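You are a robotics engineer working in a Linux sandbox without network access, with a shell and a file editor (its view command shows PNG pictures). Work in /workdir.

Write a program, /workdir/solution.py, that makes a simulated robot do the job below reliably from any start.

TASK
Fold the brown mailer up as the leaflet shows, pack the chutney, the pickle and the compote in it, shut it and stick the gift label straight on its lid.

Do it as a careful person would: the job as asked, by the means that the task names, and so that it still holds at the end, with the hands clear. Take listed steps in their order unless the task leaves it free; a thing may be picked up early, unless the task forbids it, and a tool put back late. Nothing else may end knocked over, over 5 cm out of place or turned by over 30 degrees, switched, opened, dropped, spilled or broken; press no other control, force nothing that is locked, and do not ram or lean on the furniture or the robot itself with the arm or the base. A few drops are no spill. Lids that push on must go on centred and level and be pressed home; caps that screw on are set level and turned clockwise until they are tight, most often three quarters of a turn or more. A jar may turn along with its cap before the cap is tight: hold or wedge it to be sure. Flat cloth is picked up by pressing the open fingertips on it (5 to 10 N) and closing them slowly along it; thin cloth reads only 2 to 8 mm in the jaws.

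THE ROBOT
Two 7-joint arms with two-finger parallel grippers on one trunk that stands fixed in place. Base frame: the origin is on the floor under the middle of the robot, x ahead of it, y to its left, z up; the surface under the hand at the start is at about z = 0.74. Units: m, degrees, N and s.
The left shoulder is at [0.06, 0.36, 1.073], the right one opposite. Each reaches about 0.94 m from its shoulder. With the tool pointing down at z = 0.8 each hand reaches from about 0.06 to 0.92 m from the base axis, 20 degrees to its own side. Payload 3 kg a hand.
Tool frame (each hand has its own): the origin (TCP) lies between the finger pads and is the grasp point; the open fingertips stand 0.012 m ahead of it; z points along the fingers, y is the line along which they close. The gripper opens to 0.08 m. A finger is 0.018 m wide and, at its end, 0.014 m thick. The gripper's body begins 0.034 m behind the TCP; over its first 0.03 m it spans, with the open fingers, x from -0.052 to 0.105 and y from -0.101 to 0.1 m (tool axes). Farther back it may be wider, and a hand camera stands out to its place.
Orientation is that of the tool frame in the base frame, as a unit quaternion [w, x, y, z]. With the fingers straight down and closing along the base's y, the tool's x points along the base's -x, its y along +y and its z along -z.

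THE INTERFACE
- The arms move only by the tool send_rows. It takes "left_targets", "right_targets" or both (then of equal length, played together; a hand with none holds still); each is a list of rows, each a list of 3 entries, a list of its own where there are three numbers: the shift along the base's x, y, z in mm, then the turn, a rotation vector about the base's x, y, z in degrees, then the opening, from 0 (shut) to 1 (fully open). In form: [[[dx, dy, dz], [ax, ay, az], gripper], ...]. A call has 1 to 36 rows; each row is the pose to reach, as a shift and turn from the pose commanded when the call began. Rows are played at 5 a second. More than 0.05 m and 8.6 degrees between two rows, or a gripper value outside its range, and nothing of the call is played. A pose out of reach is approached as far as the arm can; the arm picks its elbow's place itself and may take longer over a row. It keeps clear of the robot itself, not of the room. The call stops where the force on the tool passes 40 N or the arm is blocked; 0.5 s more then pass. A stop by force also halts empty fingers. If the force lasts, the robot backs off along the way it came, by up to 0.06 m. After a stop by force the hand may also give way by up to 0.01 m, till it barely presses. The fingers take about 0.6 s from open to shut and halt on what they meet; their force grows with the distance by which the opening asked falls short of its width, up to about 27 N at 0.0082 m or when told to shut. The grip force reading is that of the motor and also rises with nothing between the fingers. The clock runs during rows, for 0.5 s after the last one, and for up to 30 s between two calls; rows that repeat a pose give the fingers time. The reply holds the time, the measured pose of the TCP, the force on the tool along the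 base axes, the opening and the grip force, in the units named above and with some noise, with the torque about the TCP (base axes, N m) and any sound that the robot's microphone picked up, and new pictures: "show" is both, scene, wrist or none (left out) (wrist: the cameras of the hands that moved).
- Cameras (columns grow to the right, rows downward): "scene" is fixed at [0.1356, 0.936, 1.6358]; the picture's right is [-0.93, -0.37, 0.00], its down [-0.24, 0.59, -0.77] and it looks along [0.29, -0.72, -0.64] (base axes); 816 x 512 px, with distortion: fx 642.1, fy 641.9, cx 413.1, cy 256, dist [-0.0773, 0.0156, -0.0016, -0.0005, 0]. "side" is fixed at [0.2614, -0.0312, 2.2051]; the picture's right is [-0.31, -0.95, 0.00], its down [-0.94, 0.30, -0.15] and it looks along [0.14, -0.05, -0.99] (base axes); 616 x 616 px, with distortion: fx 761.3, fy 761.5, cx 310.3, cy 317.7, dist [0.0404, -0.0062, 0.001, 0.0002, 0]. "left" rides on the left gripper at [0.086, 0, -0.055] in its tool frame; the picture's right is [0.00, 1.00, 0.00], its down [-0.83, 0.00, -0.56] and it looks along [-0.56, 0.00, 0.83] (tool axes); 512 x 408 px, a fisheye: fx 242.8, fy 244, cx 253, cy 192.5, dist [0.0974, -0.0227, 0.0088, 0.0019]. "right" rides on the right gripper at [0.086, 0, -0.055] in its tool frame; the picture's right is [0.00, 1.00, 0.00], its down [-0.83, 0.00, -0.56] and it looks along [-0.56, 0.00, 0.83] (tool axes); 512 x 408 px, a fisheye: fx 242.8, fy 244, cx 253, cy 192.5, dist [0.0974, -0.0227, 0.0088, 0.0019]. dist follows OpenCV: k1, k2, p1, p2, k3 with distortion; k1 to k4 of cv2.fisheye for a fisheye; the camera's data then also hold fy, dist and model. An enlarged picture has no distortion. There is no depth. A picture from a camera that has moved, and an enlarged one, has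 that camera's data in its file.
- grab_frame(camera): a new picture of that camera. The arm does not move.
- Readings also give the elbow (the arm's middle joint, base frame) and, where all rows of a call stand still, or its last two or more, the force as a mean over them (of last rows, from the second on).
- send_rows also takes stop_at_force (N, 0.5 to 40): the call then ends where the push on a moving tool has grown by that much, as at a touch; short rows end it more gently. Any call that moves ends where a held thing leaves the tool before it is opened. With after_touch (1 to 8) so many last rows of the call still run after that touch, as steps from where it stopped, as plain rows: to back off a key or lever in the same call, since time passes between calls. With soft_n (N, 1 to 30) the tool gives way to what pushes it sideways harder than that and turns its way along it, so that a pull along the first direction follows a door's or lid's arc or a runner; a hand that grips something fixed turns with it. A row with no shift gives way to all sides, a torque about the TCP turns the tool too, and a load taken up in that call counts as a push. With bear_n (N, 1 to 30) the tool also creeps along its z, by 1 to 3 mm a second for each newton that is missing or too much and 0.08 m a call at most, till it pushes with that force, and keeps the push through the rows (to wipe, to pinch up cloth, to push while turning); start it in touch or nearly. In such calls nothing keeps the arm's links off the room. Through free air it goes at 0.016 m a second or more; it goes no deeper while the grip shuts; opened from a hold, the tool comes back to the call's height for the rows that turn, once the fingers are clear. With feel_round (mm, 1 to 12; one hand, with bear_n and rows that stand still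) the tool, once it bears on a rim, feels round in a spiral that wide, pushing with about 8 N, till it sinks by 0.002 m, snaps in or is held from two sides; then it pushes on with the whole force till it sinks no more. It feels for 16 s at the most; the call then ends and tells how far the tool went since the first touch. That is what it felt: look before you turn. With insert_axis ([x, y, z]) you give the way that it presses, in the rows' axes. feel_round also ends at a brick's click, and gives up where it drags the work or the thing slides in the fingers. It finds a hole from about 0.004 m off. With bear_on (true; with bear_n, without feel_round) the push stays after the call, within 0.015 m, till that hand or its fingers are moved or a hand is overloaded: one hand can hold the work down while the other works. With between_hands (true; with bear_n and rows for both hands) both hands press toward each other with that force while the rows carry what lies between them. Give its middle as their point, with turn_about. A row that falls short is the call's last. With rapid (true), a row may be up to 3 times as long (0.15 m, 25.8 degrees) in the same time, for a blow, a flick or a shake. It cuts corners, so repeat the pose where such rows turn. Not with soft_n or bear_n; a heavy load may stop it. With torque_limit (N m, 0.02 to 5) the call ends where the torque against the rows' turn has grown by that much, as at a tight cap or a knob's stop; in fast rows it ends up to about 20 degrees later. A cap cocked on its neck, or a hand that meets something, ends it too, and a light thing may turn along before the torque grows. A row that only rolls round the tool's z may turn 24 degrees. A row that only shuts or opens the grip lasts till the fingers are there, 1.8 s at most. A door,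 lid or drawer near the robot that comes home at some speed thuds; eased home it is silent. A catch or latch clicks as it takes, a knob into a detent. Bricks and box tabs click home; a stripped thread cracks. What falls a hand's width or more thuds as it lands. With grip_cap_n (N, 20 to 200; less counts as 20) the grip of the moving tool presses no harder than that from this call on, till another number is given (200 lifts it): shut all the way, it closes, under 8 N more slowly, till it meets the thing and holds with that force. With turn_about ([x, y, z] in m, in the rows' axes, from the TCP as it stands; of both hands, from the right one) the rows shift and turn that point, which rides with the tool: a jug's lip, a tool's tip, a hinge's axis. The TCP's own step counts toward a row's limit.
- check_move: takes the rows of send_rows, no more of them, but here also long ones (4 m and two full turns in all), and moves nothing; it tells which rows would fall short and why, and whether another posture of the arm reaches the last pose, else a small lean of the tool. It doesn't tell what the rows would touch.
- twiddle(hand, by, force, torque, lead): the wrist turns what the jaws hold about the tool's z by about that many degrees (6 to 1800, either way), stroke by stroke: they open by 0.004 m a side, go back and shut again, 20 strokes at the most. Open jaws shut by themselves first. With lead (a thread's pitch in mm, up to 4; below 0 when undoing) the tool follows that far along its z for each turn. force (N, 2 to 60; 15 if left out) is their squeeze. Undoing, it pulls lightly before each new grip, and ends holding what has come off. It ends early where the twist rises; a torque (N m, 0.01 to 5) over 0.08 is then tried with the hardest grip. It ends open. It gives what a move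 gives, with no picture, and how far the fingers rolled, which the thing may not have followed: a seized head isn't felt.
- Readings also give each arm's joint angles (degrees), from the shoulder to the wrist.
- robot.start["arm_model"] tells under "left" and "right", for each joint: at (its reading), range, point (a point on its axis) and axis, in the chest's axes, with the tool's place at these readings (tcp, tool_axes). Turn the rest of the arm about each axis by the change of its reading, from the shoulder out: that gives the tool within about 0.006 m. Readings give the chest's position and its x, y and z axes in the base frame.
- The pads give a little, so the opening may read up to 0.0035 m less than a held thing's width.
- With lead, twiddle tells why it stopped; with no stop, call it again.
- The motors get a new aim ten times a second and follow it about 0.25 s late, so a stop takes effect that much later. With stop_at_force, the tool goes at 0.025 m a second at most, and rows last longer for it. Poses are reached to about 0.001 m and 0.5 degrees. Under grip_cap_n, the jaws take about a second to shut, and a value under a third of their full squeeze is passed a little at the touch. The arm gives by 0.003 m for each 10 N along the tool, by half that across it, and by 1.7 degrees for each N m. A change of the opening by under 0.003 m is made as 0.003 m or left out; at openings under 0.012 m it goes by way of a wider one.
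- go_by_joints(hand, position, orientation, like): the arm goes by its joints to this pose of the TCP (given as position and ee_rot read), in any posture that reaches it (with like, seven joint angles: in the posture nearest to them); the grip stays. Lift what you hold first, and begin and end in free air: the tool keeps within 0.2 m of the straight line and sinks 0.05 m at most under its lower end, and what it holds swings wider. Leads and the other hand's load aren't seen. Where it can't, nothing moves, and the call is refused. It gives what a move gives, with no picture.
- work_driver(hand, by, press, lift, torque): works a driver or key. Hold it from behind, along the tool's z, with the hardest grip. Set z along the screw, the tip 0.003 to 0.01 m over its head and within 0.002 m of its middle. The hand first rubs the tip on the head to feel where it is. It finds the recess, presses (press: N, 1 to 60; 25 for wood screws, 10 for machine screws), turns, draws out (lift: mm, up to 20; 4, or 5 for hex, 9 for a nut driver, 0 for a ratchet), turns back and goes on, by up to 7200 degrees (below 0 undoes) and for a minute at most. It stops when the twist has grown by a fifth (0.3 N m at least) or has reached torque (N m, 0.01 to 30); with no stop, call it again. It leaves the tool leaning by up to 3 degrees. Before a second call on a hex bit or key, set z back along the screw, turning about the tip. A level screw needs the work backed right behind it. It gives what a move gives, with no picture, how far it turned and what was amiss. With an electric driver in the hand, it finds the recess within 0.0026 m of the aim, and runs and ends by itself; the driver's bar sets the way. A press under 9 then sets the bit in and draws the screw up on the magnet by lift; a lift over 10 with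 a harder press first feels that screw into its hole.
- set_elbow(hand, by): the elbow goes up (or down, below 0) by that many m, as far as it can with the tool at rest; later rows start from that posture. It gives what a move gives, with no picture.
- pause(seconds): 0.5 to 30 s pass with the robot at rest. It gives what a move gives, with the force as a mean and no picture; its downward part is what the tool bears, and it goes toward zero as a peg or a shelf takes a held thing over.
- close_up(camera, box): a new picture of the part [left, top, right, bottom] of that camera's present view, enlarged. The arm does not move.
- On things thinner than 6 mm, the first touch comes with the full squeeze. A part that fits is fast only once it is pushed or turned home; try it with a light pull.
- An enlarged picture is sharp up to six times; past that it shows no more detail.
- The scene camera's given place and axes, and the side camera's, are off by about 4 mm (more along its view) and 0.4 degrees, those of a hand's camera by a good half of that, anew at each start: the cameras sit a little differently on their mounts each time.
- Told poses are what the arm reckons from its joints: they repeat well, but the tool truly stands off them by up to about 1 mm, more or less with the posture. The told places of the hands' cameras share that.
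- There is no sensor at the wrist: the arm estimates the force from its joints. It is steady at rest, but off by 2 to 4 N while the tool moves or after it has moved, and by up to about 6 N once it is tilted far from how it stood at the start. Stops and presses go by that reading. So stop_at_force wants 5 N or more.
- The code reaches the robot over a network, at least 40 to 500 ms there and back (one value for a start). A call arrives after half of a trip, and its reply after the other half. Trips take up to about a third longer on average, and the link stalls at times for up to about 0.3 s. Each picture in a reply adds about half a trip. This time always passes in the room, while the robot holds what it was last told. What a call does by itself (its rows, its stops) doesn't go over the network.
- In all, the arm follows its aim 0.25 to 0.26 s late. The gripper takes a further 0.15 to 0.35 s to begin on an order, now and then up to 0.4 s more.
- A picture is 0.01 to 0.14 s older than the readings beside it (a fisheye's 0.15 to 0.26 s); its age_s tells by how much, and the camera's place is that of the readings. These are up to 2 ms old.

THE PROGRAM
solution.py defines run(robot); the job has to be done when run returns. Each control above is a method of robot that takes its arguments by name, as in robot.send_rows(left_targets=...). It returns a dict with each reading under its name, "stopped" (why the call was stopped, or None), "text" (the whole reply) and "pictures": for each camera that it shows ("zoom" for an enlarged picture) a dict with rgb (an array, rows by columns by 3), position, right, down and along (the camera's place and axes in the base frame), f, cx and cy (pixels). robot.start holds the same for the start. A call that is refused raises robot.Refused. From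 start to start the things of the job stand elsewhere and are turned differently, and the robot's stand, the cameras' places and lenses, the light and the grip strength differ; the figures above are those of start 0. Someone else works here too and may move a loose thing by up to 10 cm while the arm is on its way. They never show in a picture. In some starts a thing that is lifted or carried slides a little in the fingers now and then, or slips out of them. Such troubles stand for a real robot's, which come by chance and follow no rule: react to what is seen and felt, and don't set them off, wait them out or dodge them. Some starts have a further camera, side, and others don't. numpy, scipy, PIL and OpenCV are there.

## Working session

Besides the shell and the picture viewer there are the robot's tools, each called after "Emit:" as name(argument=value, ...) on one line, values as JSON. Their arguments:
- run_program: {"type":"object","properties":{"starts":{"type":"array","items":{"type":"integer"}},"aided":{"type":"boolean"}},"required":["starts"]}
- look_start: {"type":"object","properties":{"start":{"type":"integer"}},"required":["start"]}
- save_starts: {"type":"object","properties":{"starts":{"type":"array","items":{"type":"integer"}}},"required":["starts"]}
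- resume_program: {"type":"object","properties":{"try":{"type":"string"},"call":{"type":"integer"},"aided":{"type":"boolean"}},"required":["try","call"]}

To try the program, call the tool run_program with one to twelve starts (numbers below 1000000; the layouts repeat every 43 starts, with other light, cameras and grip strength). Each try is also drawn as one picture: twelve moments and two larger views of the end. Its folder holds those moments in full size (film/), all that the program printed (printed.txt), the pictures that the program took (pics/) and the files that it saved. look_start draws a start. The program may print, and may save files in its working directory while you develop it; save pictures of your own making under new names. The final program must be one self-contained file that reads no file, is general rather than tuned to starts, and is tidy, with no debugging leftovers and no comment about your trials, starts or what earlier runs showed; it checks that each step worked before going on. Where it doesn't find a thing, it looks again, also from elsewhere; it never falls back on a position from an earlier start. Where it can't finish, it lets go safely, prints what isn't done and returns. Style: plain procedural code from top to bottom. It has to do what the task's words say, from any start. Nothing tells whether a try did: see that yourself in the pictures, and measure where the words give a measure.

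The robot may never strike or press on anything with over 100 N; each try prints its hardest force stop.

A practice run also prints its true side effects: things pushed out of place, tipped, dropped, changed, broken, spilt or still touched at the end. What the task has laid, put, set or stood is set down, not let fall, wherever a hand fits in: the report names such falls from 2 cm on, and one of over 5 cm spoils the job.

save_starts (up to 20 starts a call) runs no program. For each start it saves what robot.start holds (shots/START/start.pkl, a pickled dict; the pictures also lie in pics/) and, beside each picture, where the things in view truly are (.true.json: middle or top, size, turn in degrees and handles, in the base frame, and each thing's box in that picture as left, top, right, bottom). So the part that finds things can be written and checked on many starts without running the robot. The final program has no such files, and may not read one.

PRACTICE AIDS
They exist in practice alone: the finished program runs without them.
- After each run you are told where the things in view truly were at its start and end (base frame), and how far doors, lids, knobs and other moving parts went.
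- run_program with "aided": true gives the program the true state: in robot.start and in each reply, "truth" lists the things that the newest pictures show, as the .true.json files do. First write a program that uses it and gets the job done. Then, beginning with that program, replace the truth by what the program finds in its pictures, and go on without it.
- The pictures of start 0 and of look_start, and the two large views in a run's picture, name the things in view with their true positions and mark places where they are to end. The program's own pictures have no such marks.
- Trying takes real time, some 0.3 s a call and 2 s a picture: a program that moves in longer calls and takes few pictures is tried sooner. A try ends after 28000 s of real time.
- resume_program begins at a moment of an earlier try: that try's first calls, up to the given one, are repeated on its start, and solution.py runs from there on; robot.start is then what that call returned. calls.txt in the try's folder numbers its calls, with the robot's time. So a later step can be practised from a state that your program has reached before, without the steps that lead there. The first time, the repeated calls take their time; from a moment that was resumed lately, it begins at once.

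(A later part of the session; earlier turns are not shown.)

Emit:
run_program(starts=[41,100,101,102,103,104,105,106,107,108,109,110], aided=true)

```text
start 41: the program ran to its end; ended at 18 s after 13 calls; force stops 0; side effects: none; picture: runs/089_start41/film.png
truly, at the start (base frame, m): brown mailer middle [0.555, -0.159, 0.741], turned -110.0 degrees; chutney middle [0.719, 0.181, 0.762], turned 1.0 degrees; brown mailer inside top [0.558, -0.161, 0.743], turned -110.0 degrees; pickle middle [0.49, 0.252, 0.762], turned -149.0 degrees; compote middle [0.627, 0.17, 0.762], turned -162.0 degrees; gift label middle [0.829, -0.473, 0.815], turned -125.0 degrees; brown mailer right outer wall middle [0.505, -0.293, 0.741], turned to 0.0 degrees (shut 90.0, open 0.0); brown mailer right wall top middle [0.492, -0.329, 0.741], turned to 0.0 degrees (shut 90.0, open 0.0); brown mailer right inner wall middle [0.479, -0.364, 0.741], turned to 0.0 degrees (shut 90.0, open 0.0); brown mailer right back ear middle [0.601, -0.321, 0.741], turned to 0.0 degrees (shut 90.0, open 0.0); brown mailer right front ear middle [0.414, -0.251, 0.741], turned to -0.0 degrees (shut 90.0, open 0.0); brown mailer back wall middle [0.649, -0.195, 0.741], turned to -0.0 degrees (shut 90.0, open 0.0); brown mailer right lid wing middle [0.701, -0.345, 0.741], turned to 0.0 degrees (shut 90.0, open 0.0); brown mailer front wall middle [0.46, -0.124, 0.741], turned to 0.0 degrees (shut 90.0, open 0.0); brown mailer lid middle [0.742, -0.229, 0.741], turned to -0.0 degrees (shut 90.0, open 0.0); brown mailer left front ear middle [0.508, 0.002, 0.741], turned to -0.0 degrees (shut 90.0, open 0.0)
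truly, at the end (base frame, m): brown mailer middle [0.555, -0.159, 0.741], turned -110.0 degrees; chutney middle [0.719, 0.181, 0.762], turned 1.0 degrees; brown mailer inside top [0.558, -0.161, 0.743], turned -110.0 degrees; pickle middle [0.49, 0.252, 0.762], turned -149.0 degrees; compote middle [0.627, 0.17, 0.762], turned -162.0 degrees; gift label middle [0.829, -0.473, 0.815], turned -125.0 degrees; label feeder middle [0.85, -0.488, 0.777], turned -125.0 degrees; brown mailer right lid wing middle [0.701, -0.345, 0.741], turned to 0.0 degrees (shut 90.0, open 0.0); brown mailer tuck flap middle [0.832, -0.263, 0.741], turned to -0.0 degrees (shut 90.0, open 0.0); brown mailer lid middle [0.742, -0.229, 0.741], turned to -0.0 degrees (shut 90.0, open 0.0); brown mailer right back ear middle [0.601, -0.321, 0.741], turned to 0.0 degrees (shut 90.0, open 0.0); brown mailer back wall middle [0.649, -0.195, 0.741], turned to -0.0 degrees (shut 90.0, open 0.0); brown mailer right wall top middle [0.492, -0.329, 0.741], turned to 0.0 degrees (shut 90.0, open 0.0); brown mailer right inner wall middle [0.479, -0.364, 0.741], turned to 0.0 degrees (shut 90.0, open 0.0); brown mailer right outer wall middle [0.505, -0.293, 0.741], turned to 0.0 degrees (shut 90.0, open 0.0); leaflet middle [1.064, -0.229, 0.873], turned -89.0 degrees
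truly, parts that move: brown mailer right outer wall turns from 90 (shut) to 0 (open) degrees: 0 at the start, 0 to 0 on the way, 0 at the end; brown mailer right wall top turns from 90 (shut) to 0 (open) degrees: 0 at the start, 0 to 0 on the way, 0 at the end; brown mailer right inner wall turns from 90 (shut) to 0 (open) degrees: 0 at the start, 0 to 0 on the way, 0 at the end; brown mailer right back ear turns from 90 (shut) to 0 (open) degrees: 0 at the start, 0 to 0 on the way, 0 at the end; brown mailer right front ear turns from 90 (shut) to 0 (open) degrees: -0 at the start, -0 to -0 on the way, -0 at the end; brown mailer back wall turns from 90 (shut) to 0 (open) degrees: -0 at the start, -0 to -0 on the way, -0 at the end; brown mailer right lid wing turns from 90 (shut) to 0 (open) degrees: 0 at the start, 0 to 0 on the way, 0 at the end; brown mailer front wall turns from 90 (shut) to 0 (open) degrees: 0 at the start, 0 to 0 on the way, 0 at the end
LABEL dist 777 moved [0. 0. 0.] feeder [25.8 -0.2  0. ]

start 100: the program ran to its end; ended at 19 s after 13 calls; force stops 0; side effects: none; picture: runs/089_start100/film.png
truly, at the start (base frame, m): brown mailer middle [0.409, 0.019, 0.741], turned -72.0 degrees; chutney middle [0.639, 0.266, 0.762], turned 114.0 degrees; brown mailer inside top [0.413, 0.02, 0.743], turned -72.0 degrees; pickle middle [0.476, 0.35, 0.762], turned 97.0 degrees; compote middle [0.356, 0.326, 0.762], turned -179.0 degrees; gift label middle [0.509, -0.304, 0.815], turned -124.0 degrees; brown mailer right back ear middle [0.546, -0.079, 0.741], turned to 0.0 degrees (shut 90.0, open 0.0); brown mailer right inner wall middle [0.476, -0.189, 0.741], turned to 0.0 degrees (shut 90.0, open 0.0); brown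 mailer right wall top middle [0.465, -0.153, 0.741], turned to 0.0 degrees (shut 90.0, open 0.0); brown mailer right outer wall middle [0.453, -0.117, 0.741], turned to 0.0 degrees (shut 90.0, open 0.0); label feeder middle [0.531, -0.318, 0.777], turned -124.0 degrees; brown mailer right lid wing middle [0.639, -0.037, 0.741], turned to 0.0 degrees (shut 90.0, open 0.0); brown mailer right front ear middle [0.356, -0.14, 0.741], turned to -0.0 degrees (shut 90.0, open 0.0); brown mailer back wall middle [0.506, 0.05, 0.741], turned to -0.0 degrees (shut 90.0, open 0.0); brown mailer lid middle [0.6, 0.08, 0.741], turned to -0.0 degrees (shut 90.0, open 0.0); brown mailer left lid wing middle [0.564, 0.197, 0.741], turned to 0.0 degrees (shut 90.0, open 0.0)
truly, at the end (base frame, m): brown mailer middle [0.409, 0.019, 0.741], turned -72.0 degrees; chutney middle [0.639, 0.266, 0.762], turned 114.0 degrees; brown mailer inside top [0.413, 0.02, 0.743], turned -72.0 degrees; pickle middle [0.476, 0.35, 0.762], turned 97.0 degrees; compote middle [0.356, 0.326, 0.762], turned -179.0 degrees; gift label middle [0.509, -0.304, 0.815], turned -124.0 degrees; label feeder middle [0.531, -0.318, 0.777], turned -124.0 degrees; brown mailer right inner wall middle [0.476, -0.189, 0.741], turned to 0.0 degrees (shut 90.0, open 0.0); brown mailer right wall top middle [0.465, -0.153, 0.741], turned to 0.0 degrees (shut 90.0, open 0.0); brown mailer right outer wall middle [0.453, -0.117, 0.741], turned to 0.0 degrees (shut 90.0, open 0.0); brown mailer right front ear middle [0.356, -0.14, 0.741], turned to -0.0 degrees (shut 90.0, open 0.0); brown mailer right back ear middle [0.546, -0.079, 0.741], turned to 0.0 degrees (shut 90.0, open 0.0); brown mailer front wall middle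 [0.313, -0.012, 0.741], turned to 0.0 degrees (shut 90.0, open 0.0); brown mailer right lid wing middle [0.639, -0.037, 0.741], turned to 0.0 degrees (shut 90.0, open 0.0); brown mailer left lid wing middle [0.564, 0.197, 0.741], turned to 0.0 degrees (shut 90.0, open 0.0); brown mailer back wall middle [0.506, 0.05, 0.741], turned to -0.0 degrees (shut 90.0, open 0.0)
truly, parts that move: brown mailer right back ear turns from 90 (shut) to 0 (open) degrees: 0 at the start, 0 to 0 on the way, 0 at the end; brown mailer right inner wall turns from 90 (shut) to 0 (open) degrees: 0 at the start, 0 to 0 on the way, 0 at the end; brown mailer right wall top turns from 90 (shut) to 0 (open) degrees: 0 at the start, 0 to 0 on the way, 0 at the end; brown mailer right outer wall turns from 90 (shut) to 0 (open) degrees: 0 at the start, 0 to 0 on the way, 0 at the end; brown mailer right lid wing turns from 90 (shut) to 0 (open) degrees: 0 at the start, 0 to 0 on the way, 0 at the end; brown mailer right front ear turns from 90 (shut) to 0 (open) degrees: -0 at the start, -0 to -0 on the way, -0 at the end; brown mailer back wall turns from 90 (shut) to 0 (open) degrees: -0 at the start, -0 to -0 on the way, -0 at the end; brown mailer lid turns from 90 (shut) to 0 (open) degrees: -0 at the start, -0 to -0 on the way, -0 at the end
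LABEL dist 453 moved [0. 0. 0.] feeder [26.1  0.7  0. ]

start 101: the program ran to its end; ended at 19 s after 13 calls; force stops 0; side effects: none; picture: runs/089_start101/film.png
truly, at the start (base frame, m): brown mailer middle [0.522, -0.123, 0.741], turned -67.0 degrees; chutney middle [0.382, 0.266, 0.762], turned 127.0 degrees; brown mailer inside top [0.526, -0.121, 0.743], turned -67.0 degrees; pickle middle [0.566, 0.194, 0.762], turned 164.0 degrees; compote middle [0.675, 0.153, 0.762], turned 93.0 degrees; gift label middle [0.626, -0.436, 0.815], turned -126.0 degrees; brown mailer right inner wall middle [0.607, -0.324, 0.741], turned to 0.0 degrees (shut 90.0, open 0.0); brown mailer right wall top middle [0.592, -0.289, 0.741], turned to 0.0 degrees (shut 90.0, open 0.0); brown mailer right outer wall middle [0.577, -0.254, 0.741], turned to 0.0 degrees (shut 90.0, open 0.0); label feeder middle [0.647, -0.451, 0.777], turned -126.0 degrees; brown mailer right back ear middle [0.666, -0.208, 0.741], turned to 0.0 degrees (shut 90.0, open 0.0); brown mailer left lid wing middle [0.66, 0.069, 0.741], turned to 0.0 degrees (shut 90.0, open 0.0); brown mailer right front ear middle [0.482, -0.286, 0.741], turned to -0.0 degrees (shut 90.0, open 0.0); brown mailer left back ear middle [0.561, 0.04, 0.741], turned to 0.0 degrees (shut 90.0, open 0.0); brown mailer left inner wall middle [0.437, 0.078, 0.741], turned to 0.0 degrees (shut 90.0, open 0.0); brown mailer right lid wing middle [0.755, -0.158, 0.741], turned to 0.0 degrees (shut 90.0, open 0.0)
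truly, at the end (base frame, m): brown mailer middle [0.522, -0.123, 0.741], turned -67.0 degrees; chutney middle [0.382, 0.266, 0.762], turned 127.0 degrees; brown mailer inside top [0.526, -0.121, 0.743], turned -67.0 degrees; pickle middle [0.566, 0.194, 0.762], turned 164.0 degrees; compote middle [0.675, 0.153, 0.762], turned 93.0 degrees; gift label middle [0.626, -0.436, 0.815], turned -126.0 degrees; label feeder middle [0.647, -0.451, 0.777], turned -126.0 degrees; brown mailer right inner wall middle [0.607, -0.324, 0.741], turned to 0.0 degrees (shut 90.0, open 0.0); brown mailer right wall top middle [0.592, -0.289, 0.741], turned to 0.0 degrees (shut 90.0, open 0.0); brown mailer right front ear middle [0.482, -0.286, 0.741], turned to -0.0 degrees (shut 90.0, open 0.0); brown mailer right outer wall middle [0.577, -0.254, 0.741], turned to 0.0 degrees (shut 90.0, open 0.0); brown mailer right back ear middle [0.666, -0.208, 0.741], turned to 0.0 degrees (shut 90.0, open 0.0); brown mailer left lid wing middle [0.66, 0.069, 0.741], turned to 0.0 degrees (shut 90.0, open 0.0); brown mailer left back ear middle [0.561, 0.04, 0.741], turned to 0.0 degrees (shut 90.0, open 0.0); brown mailer left inner wall middle [0.437, 0.078, 0.741], turned to 0.0 degrees (shut 90.0, open 0.0); brown mailer front wall middle [0.429, -0.162, 0.741], turned to 0.0 degrees (shut 90.0, open 0.0)
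truly, parts that move: brown mailer right inner wall turns from 90 (shut) to 0 (open) degrees: 0 at the start, 0 to 0 on the way, 0 at the end; brown mailer right wall top turns from 90 (shut) to 0 (open) degrees: 0 at the start, 0 to 0 on the way, 0 at the end; brown mailer right outer wall turns from 90 (shut) to 0 (open) degrees: 0 at the start, 0 to 0 on the way, 0 at the end; brown mailer right back ear turns from 90 (shut) to 0 (open) degrees: 0 at the start, 0 to 0 on the way, 0 at the end; brown mailer left lid wing turns from 90 (shut) to 0 (open) degrees: 0 at the start, 0 to 0 on the way, 0 at the end; brown mailer right front ear turns from 90 (shut) to 0 (open) degrees: -0 at the start, -0 to -0 on the way, -0 at the end; brown mailer left back ear turns from 90 (shut) to 0 (open) degrees: 0 at the start, 0 to 0 on the way, 0 at the end; brown mailer left inner wall turns from 90 (shut) to 0 (open) degrees: 0 at the start, 0 to 0 on the way, 0 at the end
LABEL dist 571 moved [0. 0. 0.] feeder [25.8  0.2  0. ]

start 102: the program ran to its end; ended at 14 s after 13 calls; force stops 0; side effects: none; picture: runs/089_start102/film.png
truly, at the start (base frame, m): brown mailer middle [0.378, -0.093, 0.741], turned -101.0 degrees; chutney middle [0.329, 0.218, 0.762], turned 101.0 degrees; brown mailer inside top [0.382, -0.094, 0.743], turned -101.0 degrees; pickle middle [0.525, 0.09, 0.762], turned 108.0 degrees; compote middle [0.624, 0.234, 0.762], turned -99.0 degrees; gift label middle [0.658, -0.447, 0.815], turned -75.0 degrees; brown mailer right lid wing middle [0.553, -0.251, 0.741], turned to 0.0 degrees (shut 90.0, open 0.0); brown mailer right back ear middle [0.451, -0.244, 0.741], turned to 0.0 degrees (shut 90.0, open 0.0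); brown mailer lid middle [0.575, -0.13, 0.741], turned to -0.0 degrees (shut 90.0, open 0.0); brown mailer back wall middle [0.477, -0.112, 0.741], turned to -0.0 degrees (shut 90.0, open 0.0); brown mailer tuck flap middle [0.669, -0.147, 0.741], turned to -0.0 degrees (shut 90.0, open 0.0); label feeder middle [0.683, -0.44, 0.777], turned -75.0 degrees; brown mailer right outer wall middle [0.352, -0.234, 0.741], turned to 0.0 degrees (shut 90.0, open 0.0); brown mailer right wall top middle [0.345, -0.271, 0.741], turned to 0.0 degrees (shut 90.0, open 0.0); brown mailer right inner wall middle [0.338, -0.308, 0.741], turned to 0.0 degrees (shut 90.0, open 0.0); brown mailer left lid wing middle [0.598, -0.009, 0.741], turned to 0.0 degrees (shut 90.0, open 0.0)
truly, at the end (base frame, m): brown mailer middle [0.378, -0.093, 0.741], turned -101.0 degrees; chutney middle [0.329, 0.218, 0.762], turned 101.0 degrees; brown mailer inside top [0.382, -0.094, 0.743], turned -101.0 degrees; pickle middle [0.525, 0.09, 0.762], turned 108.0 degrees; compote middle [0.624, 0.234, 0.762], turned -99.0 degrees; gift label middle [0.658, -0.447, 0.815], turned -75.0 degrees; label feeder middle [0.683, -0.44, 0.777], turned -75.0 degrees; brown mailer right lid wing middle [0.553, -0.251, 0.741], turned to 0.0 degrees (shut 90.0, open 0.0); brown mailer right back ear middle [0.451, -0.244, 0.741], turned to 0.0 degrees (shut 90.0, open 0.0); brown mailer left lid wing middle [0.598, -0.009, 0.741], turned to 0.0 degrees (shut 90.0, open 0.0); brown mailer left back ear middle [0.5, 0.021, 0.741], turned to 0.0 degrees (shut 90.0, open 0.0); brown mailer left inner wall middle [0.417, 0.121, 0.741], turned to 0.0 degrees (shut 90.0, open 0.0); brown mailer right inner wall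 middle [0.338, -0.308, 0.741], turned to 0.0 degrees (shut 90.0, open 0.0); brown mailer left wall top middle [0.411, 0.085, 0.741], turned to 0.0 degrees (shut 90.0, open 0.0); brown mailer right wall top middle [0.345, -0.271, 0.741], turned to 0.0 degrees (shut 90.0, open 0.0); brown mailer tuck flap middle [0.669, -0.147, 0.741], turned to -0.0 degrees (shut 90.0, open 0.0)
truly, parts that move: brown mailer right lid wing turns from 90 (shut) to 0 (open) degrees: 0 at the start, 0 to 0 on the way, 0 at the end; brown mailer right back ear turns from 90 (shut) to 0 (open) degrees: 0 at the start, 0 to 0 on the way, 0 at the end; brown mailer lid turns from 90 (shut) to 0 (open) degrees: -0 at the start, -0 to -0 on the way, -0 at the end; brown mailer back wall turns from 90 (shut) to 0 (open) degrees: -0 at the start, -0 to -0 on the way, -0 at the end; brown mailer tuck flap turns from 90 (shut) to 0 (open) degrees: -0 at the start, -0 to -0 on the way, -0 at the end; brown mailer right outer wall turns from 90 (shut) to 0 (open) degrees: 0 at the start, 0 to 0 on the way, 0 at the end; brown mailer right wall top turns from 90 (shut) to 0 (open) degrees: 0 at the start, 0 to 0 on the way, 0 at the end; brown mailer right inner wall turns from 90 (shut) to 0 (open) degrees: 0 at the start, 0 to 0 on the way, 0 at the end
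LABEL dist 604 moved [0. 0. 0.] feeder [26.   0.3  0. ]

start 103: the program ran to its end; ended at 19 s after 13 calls; force stops 0; side effects: none; picture: runs/089_start103/film.png
truly, at the start (base frame, m): brown mailer middle [0.394, 0.037, 0.741], turned -83.0 degrees; chutney middle [0.452, 0.383, 0.762], turned -177.0 degrees; brown mailer inside top [0.398, 0.037, 0.743], turned -83.0 degrees; pickle middle [0.338, 0.344, 0.762], turned 4.0 degrees; compote middle [0.619, 0.35, 0.762], turned 72.0 degrees; gift label middle [0.649, -0.197, 0.815], turned -56.0 degrees; label feeder middle [0.67, -0.183, 0.777], turned -56.0 degrees; brown mailer left inner wall middle [0.367, 0.253, 0.741], turned to 0.0 degrees (shut 90.0, open 0.0); brown mailer right lid wing middle [0.609, -0.06, 0.741], turned to 0.0 degrees (shut 90.0, open 0.0); brown mailer left wall top middle [0.371, 0.216, 0.741], turned to 0.0 degrees (shut 90.0, open 0.0); brown mailer left back ear middle [0.476, 0.183, 0.741], turned to 0.0 degrees (shut 90.0, open 0.0); brown mailer left outer wall middle [0.376, 0.179, 0.741], turned to 0.0 degrees (shut 90.0, open 0.0); brown mailer right back ear middle [0.51, -0.085, 0.741], turned to 0.0 degrees (shut 90.0, open 0.0); brown mailer left lid wing middle [0.579, 0.184, 0.741], turned to 0.0 degrees (shut 90.0, open 0.0); brown mailer lid middle [0.593, 0.062, 0.741], turned to -0.0 degrees (shut 90.0, open 0.0); brown mailer tuck flap middle [0.688, 0.074, 0.741], turned to -0.0 degrees (shut 90.0, open 0.0)
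truly, at the end (base frame, m): brown mailer middle [0.394, 0.037, 0.741], turned -83.0 degrees; chutney middle [0.452, 0.383, 0.762], turned -177.0 degrees; brown mailer inside top [0.398, 0.037, 0.743], turned -83.0 degrees; pickle middle [0.338, 0.344, 0.762], turned 4.0 degrees; compote middle [0.619, 0.35, 0.762], turned 72.0 degrees; gift label middle [0.649, -0.197, 0.815], turned -56.0 degrees; label feeder middle [0.67, -0.183, 0.777], turned -56.0 degrees; brown mailer right back ear middle [0.51, -0.085, 0.741], turned to 0.0 degrees (shut 90.0, open 0.0); brown mailer right lid wing middle [0.609, -0.06, 0.741], turned to 0.0 degrees (shut 90.0, open 0.0); brown mailer right inner wall middle [0.421, -0.18, 0.741], turned to 0.0 degrees (shut 90.0, open 0.0); brown mailer left inner wall middle [0.367, 0.253, 0.741], turned to 0.0 degrees (shut 90.0, open 0.0); brown mailer right wall top middle [0.417, -0.143, 0.741], turned to 0.0 degrees (shut 90.0, open 0.0); brown mailer left wall top middle [0.371, 0.216, 0.741], turned to 0.0 degrees (shut 90.0, open 0.0); brown mailer left back ear middle [0.476, 0.183, 0.741], turned to 0.0 degrees (shut 90.0, open 0.0); brown mailer right outer wall middle [0.412, -0.105, 0.741], turned to 0.0 degrees (shut 90.0, open 0.0); brown mailer left outer wall middle [0.376, 0.179, 0.741], turned to 0.0 degrees (shut 90.0, open 0.0)
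truly, parts that move: brown mailer left inner wall turns from 90 (shut) to 0 (open) degrees: 0 at the start, 0 to 0 on the way, 0 at the end; brown mailer right lid wing turns from 90 (shut) to 0 (open) degrees: 0 at the start, 0 to 0 on the way, 0 at the end; brown mailer left wall top turns from 90 (shut) to 0 (open) degrees: 0 at the start, 0 to 0 on the way, 0 at the end; brown mailer left back ear turns from 90 (shut) to 0 (open) degrees: 0 at the start, 0 to 0 on the way, 0 at the end; brown mailer left outer wall turns from 90 (shut) to 0 (open) degrees: 0 at the start, 0 to 0 on the way, 0 at the end; brown mailer right back ear turns from 90 (shut) to 0 (open) degrees: 0 at the start, 0 to 0 on the way, 0 at the end; brown mailer left lid wing turns from 90 (shut) to 0 (open) degrees: 0 at the start, 0 to 0 on the way, 0 at the end; brown mailer lid turns from 90 (shut) to 0 (open) degrees: -0 at the start, -0 to -0 on the way, -0 at the end
LABEL dist 611 moved [0. 0. 0.] feeder [25.2 -0.1  0. ]

start 104: the program ran to its end; ended at 14 s after 13 calls; force stops 0; side effects: none; picture: runs/089_start104/film.png
truly, at the start (base frame, m): brown mailer middle [0.538, -0.155, 0.741], turned -96.0 degrees; chutney middle [0.487, 0.249, 0.762], turned -167.0 degrees; brown mailer inside top [0.542, -0.155, 0.743], turned -96.0 degrees; pickle middle [0.574, 0.173, 0.762], turned 157.0 degrees; compote middle [0.697, 0.089, 0.762], turned 70.0 degrees; gift label middle [0.603, -0.486, 0.815], turned -72.0 degrees; brown mailer right wall top middle [0.518, -0.334, 0.741], turned to 0.0 degrees (shut 90.0, open 0.0); brown mailer right inner wall middle [0.514, -0.371, 0.741], turned to 0.0 degrees (shut 90.0, open 0.0); brown mailer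 right outer wall middle [0.523, -0.297, 0.741], turned to 0.0 degrees (shut 90.0, open 0.0); brown mailer right front ear middle [0.424, -0.278, 0.741], turned to -0.0 degrees (shut 90.0, open 0.0); label feeder middle [0.627, -0.478, 0.777], turned -72.0 degrees; brown mailer right back ear middle [0.623, -0.3, 0.741], turned to 0.0 degrees (shut 90.0, open 0.0); brown mailer left inner wall middle [0.562, 0.062, 0.741], turned to 0.0 degrees (shut 90.0, open 0.0); brown mailer front wall middle [0.438, -0.144, 0.741], turned to 0.0 degrees (shut 90.0, open 0.0); brown mailer left wall top middle [0.558, 0.025, 0.741], turned to 0.0 degrees (shut 90.0, open 0.0); brown mailer back wall middle [0.639, -0.165, 0.741], turned to -0.0 degrees (shut 90.0, open 0.0)
truly, at the end (base frame, m): brown mailer middle [0.538, -0.155, 0.741], turned -96.0 degrees; chutney middle [0.487, 0.249, 0.762], turned -167.0 degrees; brown mailer inside top [0.542, -0.155, 0.743], turned -96.0 degrees; pickle middle [0.574, 0.173, 0.762], turned 157.0 degrees; compote middle [0.697, 0.089, 0.762], turned 70.0 degrees; gift label middle [0.603, -0.486, 0.815], turned -72.0 degrees; label feeder middle [0.627, -0.478, 0.777], turned -72.0 degrees; brown mailer right inner wall middle [0.514, -0.371, 0.741], turned to 0.0 degrees (shut 90.0, open 0.0); brown mailer right wall top middle [0.518, -0.334, 0.741], turned to 0.0 degrees (shut 90.0, open 0.0); brown mailer right outer wall middle [0.523, -0.297, 0.741], turned to 0.0 degrees (shut 90.0, open 0.0); brown mailer right back ear middle [0.623, -0.3, 0.741], turned to 0.0 degrees (shut 90.0, open 0.0); brown mailer right front ear middle [0.424, -0.278, 0.741], turned to -0.0 degrees (shut 90.0, open 0.0); brown mailer right lid wing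 middle [0.725, -0.299, 0.741], turned to 0.0 degrees (shut 90.0, open 0.0); brown mailer left inner wall middle [0.562, 0.062, 0.741], turned to 0.0 degrees (shut 90.0, open 0.0); brown mailer left wall top middle [0.558, 0.025, 0.741], turned to 0.0 degrees (shut 90.0, open 0.0); brown mailer left outer wall middle [0.554, -0.012, 0.741], turned to 0.0 degrees (shut 90.0, open 0.0)
truly, parts that move: brown mailer right wall top turns from 90 (shut) to 0 (open) degrees: 0 at the start, 0 to 0 on the way, 0 at the end; brown mailer right inner wall turns from 90 (shut) to 0 (open) degrees: 0 at the start, 0 to 0 on the way, 0 at the end; brown mailer right outer wall turns from 90 (shut) to 0 (open) degrees: 0 at the start, 0 to 0 on the way, 0 at the end; brown mailer right front ear turns from 90 (shut) to 0 (open) degrees: -0 at the start, -0 to -0 on the way, -0 at the end; brown mailer right back ear turns from 90 (shut) to 0 (open) degrees: 0 at the start, 0 to 0 on the way, 0 at the end; brown mailer left inner wall turns from 90 (shut) to 0 (open) degrees: 0 at the start, 0 to 0 on the way, 0 at the end; brown mailer front wall turns from 90 (shut) to 0 (open) degrees: 0 at the start, 0 to 0 on the way, 0 at the end; brown mailer left wall top turns from 90 (shut) to 0 (open) degrees: 0 at the start, 0 to 0 on the way, 0 at the end
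LABEL dist 557 moved [0. 0. 0.] feeder [25.3  0.2  0. ]

start 105: the program ran to its end; ended at 18 s after 13 calls; force stops 0; side effects: none; picture: runs/089_start105/film.png
truly, at the start (base frame, m): brown mailer middle [0.48, 0.063, 0.741], turned -88.0 degrees; chutney middle [0.431, 0.378, 0.762], turned -180.0 degrees; brown mailer inside top [0.484, 0.063, 0.743], turned -88.0 degrees; pickle middle [0.79, 0.25, 0.762], turned -25.0 degrees; compote middle [0.635, 0.305, 0.762], turned 60.0 degrees; gift label middle [0.763, -0.293, 0.815], turned -78.0 degrees; brown mailer left inner wall middle [0.472, 0.281, 0.741], turned to 0.0 degrees (shut 90.0, open 0.0); brown mailer left wall top middle [0.473, 0.243, 0.741], turned to 0.0 degrees (shut 90.0, open 0.0); brown mailer left outer wall middle [0.475, 0.205, 0.741], turned to 0.0 degrees (shut 90.0, open 0.0); brown mailer left front ear middle [0.375, 0.194, 0.741], turned to -0.0 degrees (shut 90.0, open 0.0); brown mailer left back ear middle [0.575, 0.201, 0.741], turned to 0.0 degrees (shut 90.0, open 0.0); brown mailer right front ear middle [0.385, -0.076, 0.741], turned to -0.0 degrees (shut 90.0, open 0.0); brown mailer right outer wall middle [0.485, -0.08, 0.741], turned to 0.0 degrees (shut 90.0, open 0.0); brown mailer right wall top middle [0.487, -0.118, 0.741], turned to 0.0 degrees (shut 90.0, open 0.0); brown mailer front wall middle [0.379, 0.059, 0.741], turned to 0.0 degrees (shut 90.0, open 0.0); brown mailer right inner wall middle [0.488, -0.155, 0.741], turned to 0.0 degrees (shut 90.0, open 0.0)
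truly, at the end (base frame, m): brown mailer middle [0.48, 0.063, 0.741], turned -88.0 degrees; chutney middle [0.431, 0.378, 0.762], turned -180.0 degrees; brown mailer inside top [0.484, 0.063, 0.743], turned -88.0 degrees; pickle middle [0.79, 0.25, 0.762], turned -25.0 degrees; compote middle [0.635, 0.305, 0.762], turned 60.0 degrees; gift label middle [0.763, -0.293, 0.815], turned -78.0 degrees; label feeder middle [0.788, -0.287, 0.777], turned -78.0 degrees; brown mailer left inner wall middle [0.472, 0.281, 0.741], turned to 0.0 degrees (shut 90.0, open 0.0); brown mailer left wall top middle [0.473, 0.243, 0.741], turned to 0.0 degrees (shut 90.0, open 0.0); brown mailer left outer wall middle [0.475, 0.205, 0.741], turned to 0.0 degrees (shut 90.0, open 0.0); brown mailer right lid wing middle [0.686, -0.053, 0.741], turned to 0.0 degrees (shut 90.0, open 0.0); brown mailer left front ear middle [0.375, 0.194, 0.741], turned to -0.0 degrees (shut 90.0, open 0.0); brown mailer right inner wall middle [0.488, -0.155, 0.741], turned to 0.0 degrees (shut 90.0, open 0.0); brown mailer right back ear middle [0.585, -0.069, 0.741], turned to 0.0 degrees (shut 90.0, open 0.0); brown mailer left back ear middle [0.575, 0.201, 0.741], turned to 0.0 degrees (shut 90.0, open 0.0); brown mailer right wall top middle [0.487, -0.118, 0.741], turned to 0.0 degrees (shut 90.0, open 0.0)
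truly, parts that move: brown mailer left inner wall turns from 90 (shut) to 0 (open) degrees: 0 at the start, 0 to 0 on the way, 0 at the end; brown mailer left wall top turns from 90 (shut) to 0 (open) degrees: 0 at the start, 0 to 0 on the way, 0 at the end; brown mailer left outer wall turns from 90 (shut) to 0 (open) degrees: 0 at the start, 0 to 0 on the way, 0 at the end; brown mailer left front ear turns from 90 (shut) to 0 (open) degrees: -0 at the start, -0 to -0 on the way, -0 at the end; brown mailer left back ear turns from 90 (shut) to 0 (open) degrees: 0 at the start, 0 to 0 on the way, 0 at the end; brown mailer right front ear turns from 90 (shut) to 0 (open) degrees: -0 at the start, -0 to -0 on the way, -0 at the end; brown mailer right outer wall turns from 90 (shut) to 0 (open) degrees: 0 at the start, 0 to 0 on the way, 0 at the end; brown mailer right wall top turns from 90 (shut) to 0 (open) degrees: 0 at the start, 0 to 0 on the way, 0 at the end
LABEL dist 706 moved [0. 0. 0.] feeder [25.7  0.7  0. ]

start 106: the program ran to its end; ended at 20 s after 13 calls; force stops 0; side effects: none; picture: runs/089_start106/film.png
truly, at the start (base frame, m): brown mailer middle [0.396, 0.033, 0.741], turned -91.0 degrees; chutney middle [0.334, 0.34, 0.762], turned 143.0 degrees; brown mailer inside top [0.4, 0.033, 0.743], turned -91.0 degrees; pickle middle [0.546, 0.314, 0.762], turned -163.0 degrees; compote middle [0.637, 0.379, 0.762], turned -118.0 degrees; gift label middle [0.5, -0.28, 0.815], turned -82.0 degrees; brown mailer right back ear middle [0.494, -0.103, 0.741], turned to 0.0 degrees (shut 90.0, open 0.0); brown mailer right lid wing middle [0.596, -0.092, 0.741], turned to 0.0 degrees (shut 90.0, open 0.0);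 brown mailer back wall middle [0.497, 0.032, 0.741], turned to -0.0 degrees (shut 90.0, open 0.0); brown mailer right outer wall middle [0.394, -0.11, 0.741], turned to 0.0 degrees (shut 90.0, open 0.0); brown mailer right wall top middle [0.393, -0.148, 0.741], turned to 0.0 degrees (shut 90.0, open 0.0); label feeder middle [0.525, -0.276, 0.777], turned -82.0 degrees; brown mailer lid middle [0.596, 0.031, 0.741], turned to 0.0 degrees (shut 90.0, open 0.0); brown mailer right inner wall middle [0.393, -0.185, 0.741], turned to 0.0 degrees (shut 90.0, open 0.0); brown mailer left inner wall middle [0.399, 0.251, 0.741], turned to 0.0 degrees (shut 90.0, open 0.0); brown mailer tuck flap middle [0.692, 0.029, 0.741], turned to -0.0 degrees (shut 90.0, open 0.0)
truly, at the end (base frame, m): brown mailer middle [0.396, 0.033, 0.741], turned -91.0 degrees; chutney middle [0.334, 0.34, 0.762], turned 143.0 degrees; brown mailer inside top [0.4, 0.033, 0.743], turned -91.0 degrees; pickle middle [0.546, 0.314, 0.762], turned -163.0 degrees; compote middle [0.637, 0.379, 0.762], turned -118.0 degrees; gift label middle [0.5, -0.28, 0.815], turned -82.0 degrees; label feeder middle [0.525, -0.276, 0.777], turned -82.0 degrees; brown mailer right inner wall middle [0.393, -0.185, 0.741], turned to 0.0 degrees (shut 90.0, open 0.0); brown mailer right wall top middle [0.393, -0.148, 0.741], turned to 0.0 degrees (shut 90.0, open 0.0); brown mailer right outer wall middle [0.394, -0.11, 0.741], turned to 0.0 degrees (shut 90.0, open 0.0); brown mailer right back ear middle [0.494, -0.103, 0.741], turned to 0.0 degrees (shut 90.0, open 0.0); brown mailer right front ear middle [0.294, -0.1, 0.741], turned to -0.0 degrees (shut 90.0, open 0.0); brown mailer right lid wing middle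 [0.596, -0.092, 0.741], turned to 0.0 degrees (shut 90.0, open 0.0); brown mailer left inner wall middle [0.399, 0.251, 0.741], turned to 0.0 degrees (shut 90.0, open 0.0); brown mailer left wall top middle [0.398, 0.214, 0.741], turned to 0.0 degrees (shut 90.0, open 0.0); brown mailer left outer wall middle [0.398, 0.176, 0.741], turned to 0.0 degrees (shut 90.0, open 0.0)
truly, parts that move: brown mailer right back ear turns from 90 (shut) to 0 (open) degrees: 0 at the start, 0 to 0 on the way, 0 at the end; brown mailer right lid wing turns from 90 (shut) to 0 (open) degrees: 0 at the start, 0 to 0 on the way, 0 at the end; brown mailer back wall turns from 90 (shut) to 0 (open) degrees: -0 at the start, -0 to -0 on the way, -0 at the end; brown mailer right outer wall turns from 90 (shut) to 0 (open) degrees: 0 at the start, 0 to 0 on the way, 0 at the end; brown mailer right wall top turns from 90 (shut) to 0 (open) degrees: 0 at the start, 0 to 0 on the way, 0 at the end; brown mailer lid turns from 90 (shut) to 0 (open) degrees: 0 at the start, 0 to 0 on the way, 0 at the end; brown mailer right inner wall turns from 90 (shut) to 0 (open) degrees: 0 at the start, 0 to 0 on the way, 0 at the end; brown mailer left inner wall turns from 90 (shut) to 0 (open) degrees: 0 at the start, 0 to 0 on the way, 0 at the end
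LABEL dist 447 moved [0. 0. 0.] feeder [25.3  0.5  0. ]

start 107: the program ran to its end; ended at 15 s after 13 calls; force stops 0; side effects: none; picture: runs/089_start107/film.png
truly, at the start (base frame, m): brown mailer middle [0.48, -0.053, 0.741], turned -85.0 degrees; chutney middle [0.507, 0.311, 0.762], turned 38.0 degrees; brown mailer inside top [0.484, -0.053, 0.743], turned -85.0 degrees; pickle middle [0.633, 0.313, 0.762], turned -20.0 degrees; compote middle [0.698, 0.182, 0.762], turned 3.0 degrees; gift label middle [0.69, -0.319, 0.815], turned -90.0 degrees; brown mailer right outer wall middle [0.494, -0.196, 0.741], turned to 0.0 degrees (shut 90.0, open 0.0); brown mailer right wall top middle [0.497, -0.233, 0.741], turned to 0.0 degrees (shut 90.0, open 0.0); brown mailer right inner wall middle [0.501, -0.27, 0.741], turned to 0.0 degrees (shut 90.0, open 0.0); brown mailer right back ear middle [0.592, -0.178, 0.741], turned to 0.0 degrees (shut 90.0, open 0.0); brown mailer right front ear middle [0.394, -0.197, 0.741], turned to -0.0 degrees (shut 90.0, open 0.0); brown mailer back wall middle [0.581, -0.044, 0.741], turned to -0.0 degrees (shut 90.0, open 0.0); brown mailer front wall middle [0.38, -0.063, 0.741], turned to 0.0 degrees (shut 90.0, open 0.0); brown mailer right lid wing middle [0.692, -0.157, 0.741], turned to 0.0 degrees (shut 90.0, open 0.0); brown mailer left inner wall middle [0.46, 0.164, 0.741], turned to 0.0 degrees (shut 90.0, open 0.0); label feeder middle [0.716, -0.318, 0.777], turned -90.0 degrees
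truly, at the end (base frame, m): brown mailer middle [0.48, -0.053, 0.741], turned -85.0 degrees; chutney middle [0.507, 0.311, 0.762], turned 38.0 degrees; brown mailer inside top [0.484, -0.053, 0.743], turned -85.0 degrees; pickle middle [0.633, 0.313, 0.762], turned -20.0 degrees; compote middle [0.698, 0.182, 0.762], turned 3.0 degrees; gift label middle [0.69, -0.319, 0.815], turned -90.0 degrees; label feeder middle [0.716, -0.318, 0.777], turned -90.0 degrees; brown mailer right inner wall middle [0.501, -0.27, 0.741], turned to 0.0 degrees (shut 90.0, open 0.0); brown mailer right back ear middle [0.592, -0.178, 0.741], turned to 0.0 degrees (shut 90.0, open 0.0); brown mailer right wall top middle [0.497, -0.233, 0.741], turned to 0.0 degrees (shut 90.0, open 0.0); brown mailer right lid wing middle [0.692, -0.157, 0.741], turned to 0.0 degrees (shut 90.0, open 0.0); brown mailer right outer wall middle [0.494, -0.196, 0.741], turned to 0.0 degrees (shut 90.0, open 0.0); brown mailer back wall middle [0.581, -0.044, 0.741], turned to -0.0 degrees (shut 90.0, open 0.0); brown mailer lid middle [0.68, -0.034, 0.741], turned to -0.0 degrees (shut 90.0, open 0.0); brown mailer left inner wall middle [0.46, 0.164, 0.741], turned to 0.0 degrees (shut 90.0, open 0.0); brown mailer tuck flap middle [0.775, -0.025, 0.741], turned to -0.0 degrees (shut 90.0, open 0.0)
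truly, parts that move: brown mailer right outer wall turns from 90 (shut) to 0 (open) degrees: 0 at the start, 0 to 0 on the way, 0 at the end; brown mailer right wall top turns from 90 (shut) to 0 (open) degrees: 0 at the start, 0 to 0 on the way, 0 at the end; brown mailer right inner wall turns from 90 (shut) to 0 (open) degrees: 0 at the start, 0 to 0 on the way, 0 at the end; brown mailer right back ear turns from 90 (shut) to 0 (open) degrees: 0 at the start, 0 to 0 on the way, 0 at the end; brown mailer right front ear turns from 90 (shut) to 0 (open) degrees: -0 at the start, -0 to -0 on the way, -0 at the end; brown mailer back wall turns from 90 (shut) to 0 (open) degrees: -0 at the start, -0 to -0 on the way, -0 at the end; brown mailer front wall turns from 90 (shut) to 0 (open) degrees: 0 at the start, 0 to 0 on the way, 0 at the end; brown mailer right lid wing turns from 90 (shut) to 0 (open) degrees: 0 at the start, 0 to 0 on the way, 0 at the end
LABEL dist 631 moved [0. 0. 0.] feeder [26.  1.  0.]

start 108: the program ran to its end; ended at 14 s after 13 calls; force stops 0; side effects: none; picture: runs/089_start108/film.png
truly, at the start (base frame, m): brown mailer middle [0.417, -0.013, 0.741], turned -95.0 degrees; chutney middle [0.339, 0.35, 0.762], turned 77.0 degrees; brown mailer inside top [0.421, -0.013, 0.743], turned -95.0 degrees; pickle middle [0.31, 0.259, 0.762], turned 166.0 degrees; compote middle [0.572, 0.323, 0.762], turned 159.0 degrees; gift label middle [0.519, -0.395, 0.815], turned -51.0 degrees; brown mailer right back ear middle [0.506, -0.156, 0.741], turned to 0.0 degrees (shut 90.0, open 0.0); brown mailer right lid wing middle [0.608, -0.152, 0.741], turned to 0.0 degrees (shut 90.0, open 0.0); brown mailer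 left inner wall middle [0.435, 0.205, 0.741], turned to 0.0 degrees (shut 90.0, open 0.0); brown mailer back wall middle [0.518, -0.021, 0.741], turned to -0.0 degrees (shut 90.0, open 0.0); brown mailer lid middle [0.617, -0.029, 0.741], turned to -0.0 degrees (shut 90.0, open 0.0); brown mailer left wall top middle [0.432, 0.167, 0.741], turned to 0.0 degrees (shut 90.0, open 0.0); brown mailer right outer wall middle [0.406, -0.155, 0.741], turned to 0.0 degrees (shut 90.0, open 0.0); brown mailer right wall top middle [0.403, -0.193, 0.741], turned to 0.0 degrees (shut 90.0, open 0.0); brown mailer left outer wall middle [0.429, 0.13, 0.741], turned to 0.0 degrees (shut 90.0, open 0.0); brown mailer right inner wall middle [0.399, -0.23, 0.741], turned to 0.0 degrees (shut 90.0, open 0.0)
truly, at the end (base frame, m): brown mailer middle [0.417, -0.013, 0.741], turned -95.0 degrees; chutney middle [0.339, 0.35, 0.762], turned 77.0 degrees; brown mailer inside top [0.421, -0.013, 0.743], turned -95.0 degrees; pickle middle [0.31, 0.259, 0.762], turned 166.0 degrees; compote middle [0.572, 0.323, 0.762], turned 159.0 degrees; gift label middle [0.519, -0.395, 0.815], turned -51.0 degrees; label feeder middle [0.539, -0.379, 0.777], turned -51.0 degrees; brown mailer right inner wall middle [0.399, -0.23, 0.741], turned to 0.0 degrees (shut 90.0, open 0.0); brown mailer left inner wall middle [0.435, 0.205, 0.741], turned to 0.0 degrees (shut 90.0, open 0.0); brown mailer left wall top middle [0.432, 0.167, 0.741], turned to 0.0 degrees (shut 90.0, open 0.0); brown mailer right wall top middle [0.403, -0.193, 0.741], turned to 0.0 degrees (shut 90.0, open 0.0); brown mailer left outer wall middle [0.429, 0.13, 0.741], turned to 0.0 degrees (shut 90.0, open 0.0); brown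 mailer right back ear middle [0.506, -0.156, 0.741], turned to 0.0 degrees (shut 90.0, open 0.0); brown mailer right outer wall middle [0.406, -0.155, 0.741], turned to 0.0 degrees (shut 90.0, open 0.0); brown mailer left front ear middle [0.329, 0.13, 0.741], turned to -0.0 degrees (shut 90.0, open 0.0); brown mailer left back ear middle [0.528, 0.114, 0.741], turned to 0.0 degrees (shut 90.0, open 0.0)
truly, parts that move: brown mailer right back ear turns from 90 (shut) to 0 (open) degrees: 0 at the start, 0 to 0 on the way, 0 at the end; brown mailer right lid wing turns from 90 (shut) to 0 (open) degrees: 0 at the start, 0 to 0 on the way, 0 at the end; brown mailer left inner wall turns from 90 (shut) to 0 (open) degrees: 0 at the start, 0 to 0 on the way, 0 at the end; brown mailer back wall turns from 90 (shut) to 0 (open) degrees: -0 at the start, -0 to -0 on the way, -0 at the end; brown mailer lid turns from 90 (shut) to 0 (open) degrees: -0 at the start, -0 to -0 on the way, -0 at the end; brown mailer left wall top turns from 90 (shut) to 0 (open) degrees: 0 at the start, 0 to 0 on the way, 0 at the end; brown mailer right outer wall turns from 90 (shut) to 0 (open) degrees: 0 at the start, 0 to 0 on the way, 0 at the end; brown mailer right wall top turns from 90 (shut) to 0 (open) degrees: 0 at the start, 0 to 0 on the way, 0 at the end
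LABEL dist 460 moved [0. 0. 0.] feeder [25.6 -0.2  0. ]

start 109: the program ran to its end; ended at 18 s after 13 calls; force stops 0; side effects: none; picture: runs/089_start109/film.png
truly, at the start (base frame, m): brown mailer middle [0.462, -0.092, 0.741], turned -101.0 degrees; chutney middle [0.485, 0.23, 0.762], turned -102.0 degrees; brown mailer inside top [0.466, -0.092, 0.743], turned -101.0 degrees; pickle middle [0.677, 0.186, 0.762], turned 172.0 degrees; compote middle [0.386, 0.281, 0.762], turned -58.0 degrees; gift label middle [0.693, -0.358, 0.815], turned -122.0 degrees; brown mailer right back ear middle [0.534, -0.243, 0.741], turned to 0.0 degrees (shut 90.0, open 0.0); brown mailer right outer wall middle [0.435, -0.232, 0.741], turned to 0.0 degrees (shut 90.0, open 0.0); brown mailer right wall top middle [0.428, -0.269, 0.741], turned to 0.0 degrees (shut 90.0, open 0.0); brown mailer right inner wall middle [0.421, -0.306, 0.741], turned to 0.0 degrees (shut 90.0, open 0.0); brown mailer right lid wing middle [0.637, -0.25, 0.741], turned to 0.0 degrees (shut 90.0, open 0.0); brown mailer back wall middle [0.561, -0.11, 0.741], turned to -0.0 degrees (shut 90.0, open 0.0); brown mailer right front ear middle [0.339, -0.206, 0.741], turned to -0.0 degrees (shut 90.0, open 0.0); brown mailer lid middle [0.659, -0.129, 0.741], turned to -0.0 degrees (shut 90.0, open 0.0); label feeder middle [0.715, -0.372, 0.777], turned -122.0 degrees; brown mailer left inner wall middle [0.502, 0.123, 0.741], turned to 0.0 degrees (shut 90.0, open 0.0)
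truly, at the end (base frame, m): brown mailer middle [0.462, -0.092, 0.741], turned -101.0 degrees; chutney middle [0.485, 0.23, 0.762], turned -102.0 degrees; brown mailer inside top [0.466, -0.092, 0.743], turned -101.0 degrees; pickle middle [0.677, 0.186, 0.762], turned 172.0 degrees; compote middle [0.386, 0.281, 0.762], turned -58.0 degrees; gift label middle [0.693, -0.358, 0.815], turned -122.0 degrees; label feeder middle [0.715, -0.372, 0.777], turned -122.0 degrees; brown mailer right lid wing middle [0.637, -0.25, 0.741], turned to 0.0 degrees (shut 90.0, open 0.0); brown mailer right back ear middle [0.534, -0.243, 0.741], turned to 0.0 degrees (shut 90.0, open 0.0); brown mailer lid middle [0.659, -0.129, 0.741], turned to -0.0 degrees (shut 90.0, open 0.0); brown mailer tuck flap middle [0.753, -0.147, 0.741], turned to -0.0 degrees (shut 90.0, open 0.0); brown mailer right wall top middle [0.428, -0.269, 0.741], turned to 0.0 degrees (shut 90.0, open 0.0); brown mailer right inner wall middle [0.421, -0.306, 0.741], turned to 0.0 degrees (shut 90.0, open 0.0); brown mailer right outer wall middle [0.435, -0.232, 0.741], turned to 0.0 degrees (shut 90.0, open 0.0); brown mailer back wall middle [0.561, -0.11, 0.741], turned to -0.0 degrees (shut 90.0, open 0.0); brown mailer left inner wall middle [0.502, 0.123, 0.741], turned to 0.0 degrees (shut 90.0, open 0.0)
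truly, parts that move: brown mailer right back ear turns from 90 (shut) to 0 (open) degrees: 0 at the start, 0 to 0 on the way, 0 at the end; brown mailer right outer wall turns from 90 (shut) to 0 (open) degrees: 0 at the start, 0 to 0 on the way, 0 at the end; brown mailer right wall top turns from 90 (shut) to 0 (open) degrees: 0 at the start, 0 to 0 on the way, 0 at the end; brown mailer right inner wall turns from 90 (shut) to 0 (open) degrees: 0 at the start, 0 to 0 on the way, 0 at the end; brown mailer right lid wing turns from 90 (shut) to 0 (open) degrees: 0 at the start, 0 to 0 on the way, 0 at the end; brown mailer back wall turns from 90 (shut) to 0 (open) degrees: -0 at the start, -0 to -0 on the way, -0 at the end; brown mailer right front ear turns from 90 (shut) to 0 (open) degrees: -0 at the start, -0 to -0 on the way, -0 at the end; brown mailer lid turns from 90 (shut) to 0 (open) degrees: -0 at the start, -0 to -0 on the way, -0 at the end
LABEL dist 633 moved [0. 0. 0.] feeder [26.1 -0.2  0. ]

start 110: the program ran to its end; ended at 18 s after 13 calls; force stops 0; side effects: none; picture: runs/089_start110/film.png
truly, at the start (base frame, m): brown mailer middle [0.372, -0.148, 0.741], turned -104.0 degrees; chutney middle [0.37, 0.239, 0.762], turned 155.0 degrees; brown mailer inside top [0.376, -0.149, 0.743], turned -104.0 degrees; pickle middle [0.511, 0.231, 0.762], turned -160.0 degrees; compote middle [0.315, 0.078, 0.762], turned 16.0 degrees; gift label middle [0.578, -0.421, 0.815], turned -64.0 degrees; label feeder middle [0.601, -0.409, 0.777], turned -64.0 degrees; brown mailer right lid wing middle [0.537, -0.316, 0.741], turned to 0.0 degrees (shut 90.0, open 0.0); brown mailer right back ear middle [0.436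, -0.303, 0.741], turned to 0.0 degrees (shut 90.0, open 0.0); brown mailer left inner wall middle [0.424, 0.064, 0.741], turned to 0.0 degrees (shut 90.0, open 0.0); brown mailer lid middle [0.566, -0.196, 0.741], turned to -0.0 degrees (shut 90.0, open 0.0); brown mailer left back ear middle [0.501, -0.041, 0.741], turned to 0.0 degrees (shut 90.0, open 0.0); brown mailer left wall top middle [0.415, 0.028, 0.741], turned to 0.0 degrees (shut 90.0, open 0.0); brown mailer tuck flap middle [0.659, -0.219, 0.741], turned to -0.0 degrees (shut 90.0, open 0.0); brown mailer back wall middle [0.47, -0.172, 0.741], turned to -0.0 degrees (shut 90.0, open 0.0); brown mailer right wall top middle [0.328, -0.323, 0.741], turned to 0.0 degrees (shut 90.0, open 0.0)
truly, at the end (base frame, m): brown mailer middle [0.372, -0.148, 0.741], turned -104.0 degrees; chutney middle [0.37, 0.239, 0.762], turned 155.0 degrees; brown mailer inside top [0.376, -0.149, 0.743], turned -104.0 degrees; pickle middle [0.511, 0.231, 0.762], turned -160.0 degrees; compote middle [0.315, 0.078, 0.762], turned 16.0 degrees; gift label middle [0.578, -0.421, 0.815], turned -64.0 degrees; label feeder middle [0.601, -0.409, 0.777], turned -64.0 degrees; brown mailer right lid wing middle [0.537, -0.316, 0.741], turned to 0.0 degrees (shut 90.0, open 0.0); brown mailer right back ear middle [0.436, -0.303, 0.741], turned to 0.0 degrees (shut 90.0, open 0.0); brown mailer right inner wall middle [0.319, -0.359, 0.741], turned to 0.0 degrees (shut 90.0, open 0.0); brown mailer right wall top middle [0.328, -0.323, 0.741], turned to 0.0 degrees (shut 90.0, open 0.0); brown mailer right outer wall middle [0.337, -0.286, 0.741], turned to 0.0 degrees (shut 90.0, open 0.0); brown mailer lid middle [0.566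, -0.196, 0.741], turned to -0.0 degrees (shut 90.0, open 0.0); brown mailer tuck flap middle [0.659, -0.219, 0.741], turned to -0.0 degrees (shut 90.0, open 0.0); brown mailer back wall middle [0.47, -0.172, 0.741], turned to -0.0 degrees (shut 90.0, open 0.0); brown mailer left inner wall middle [0.424, 0.064, 0.741], turned to 0.0 degrees (shut 90.0, open 0.0)
truly, parts that move: brown mailer right lid wing turns from 90 (shut) to 0 (open) degrees: 0 at the start, 0 to 0 on the way, 0 at the end; brown mailer right back ear turns from 90 (shut) to 0 (open) degrees: 0 at the start, 0 to 0 on the way, 0 at the end; brown mailer left inner wall turns from 90 (shut) to 0 (open) degrees: 0 at the start, 0 to 0 on the way, 0 at the end; brown mailer lid turns from 90 (shut) to 0 (open) degrees: -0 at the start, -0 to -0 on the way, -0 at the end; brown mailer left back ear turns from 90 (shut) to 0 (open) degrees: 0 at the start, 0 to 0 on the way, 0 at the end; brown mailer left wall top turns from 90 (shut) to 0 (open) degrees: 0 at the start, 0 to 0 on the way, 0 at the end; brown mailer tuck flap turns from 90 (shut) to 0 (open) degrees: -0 at the start, -0 to -0 on the way, -0 at the end; brown mailer back wall turns from 90 (shut) to 0 (open) degrees: -0 at the start, -0 to -0 on the way, -0 at the end
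LABEL dist 522 moved [0. 0. 0.] feeder [25.9  0.7  0. ]
```

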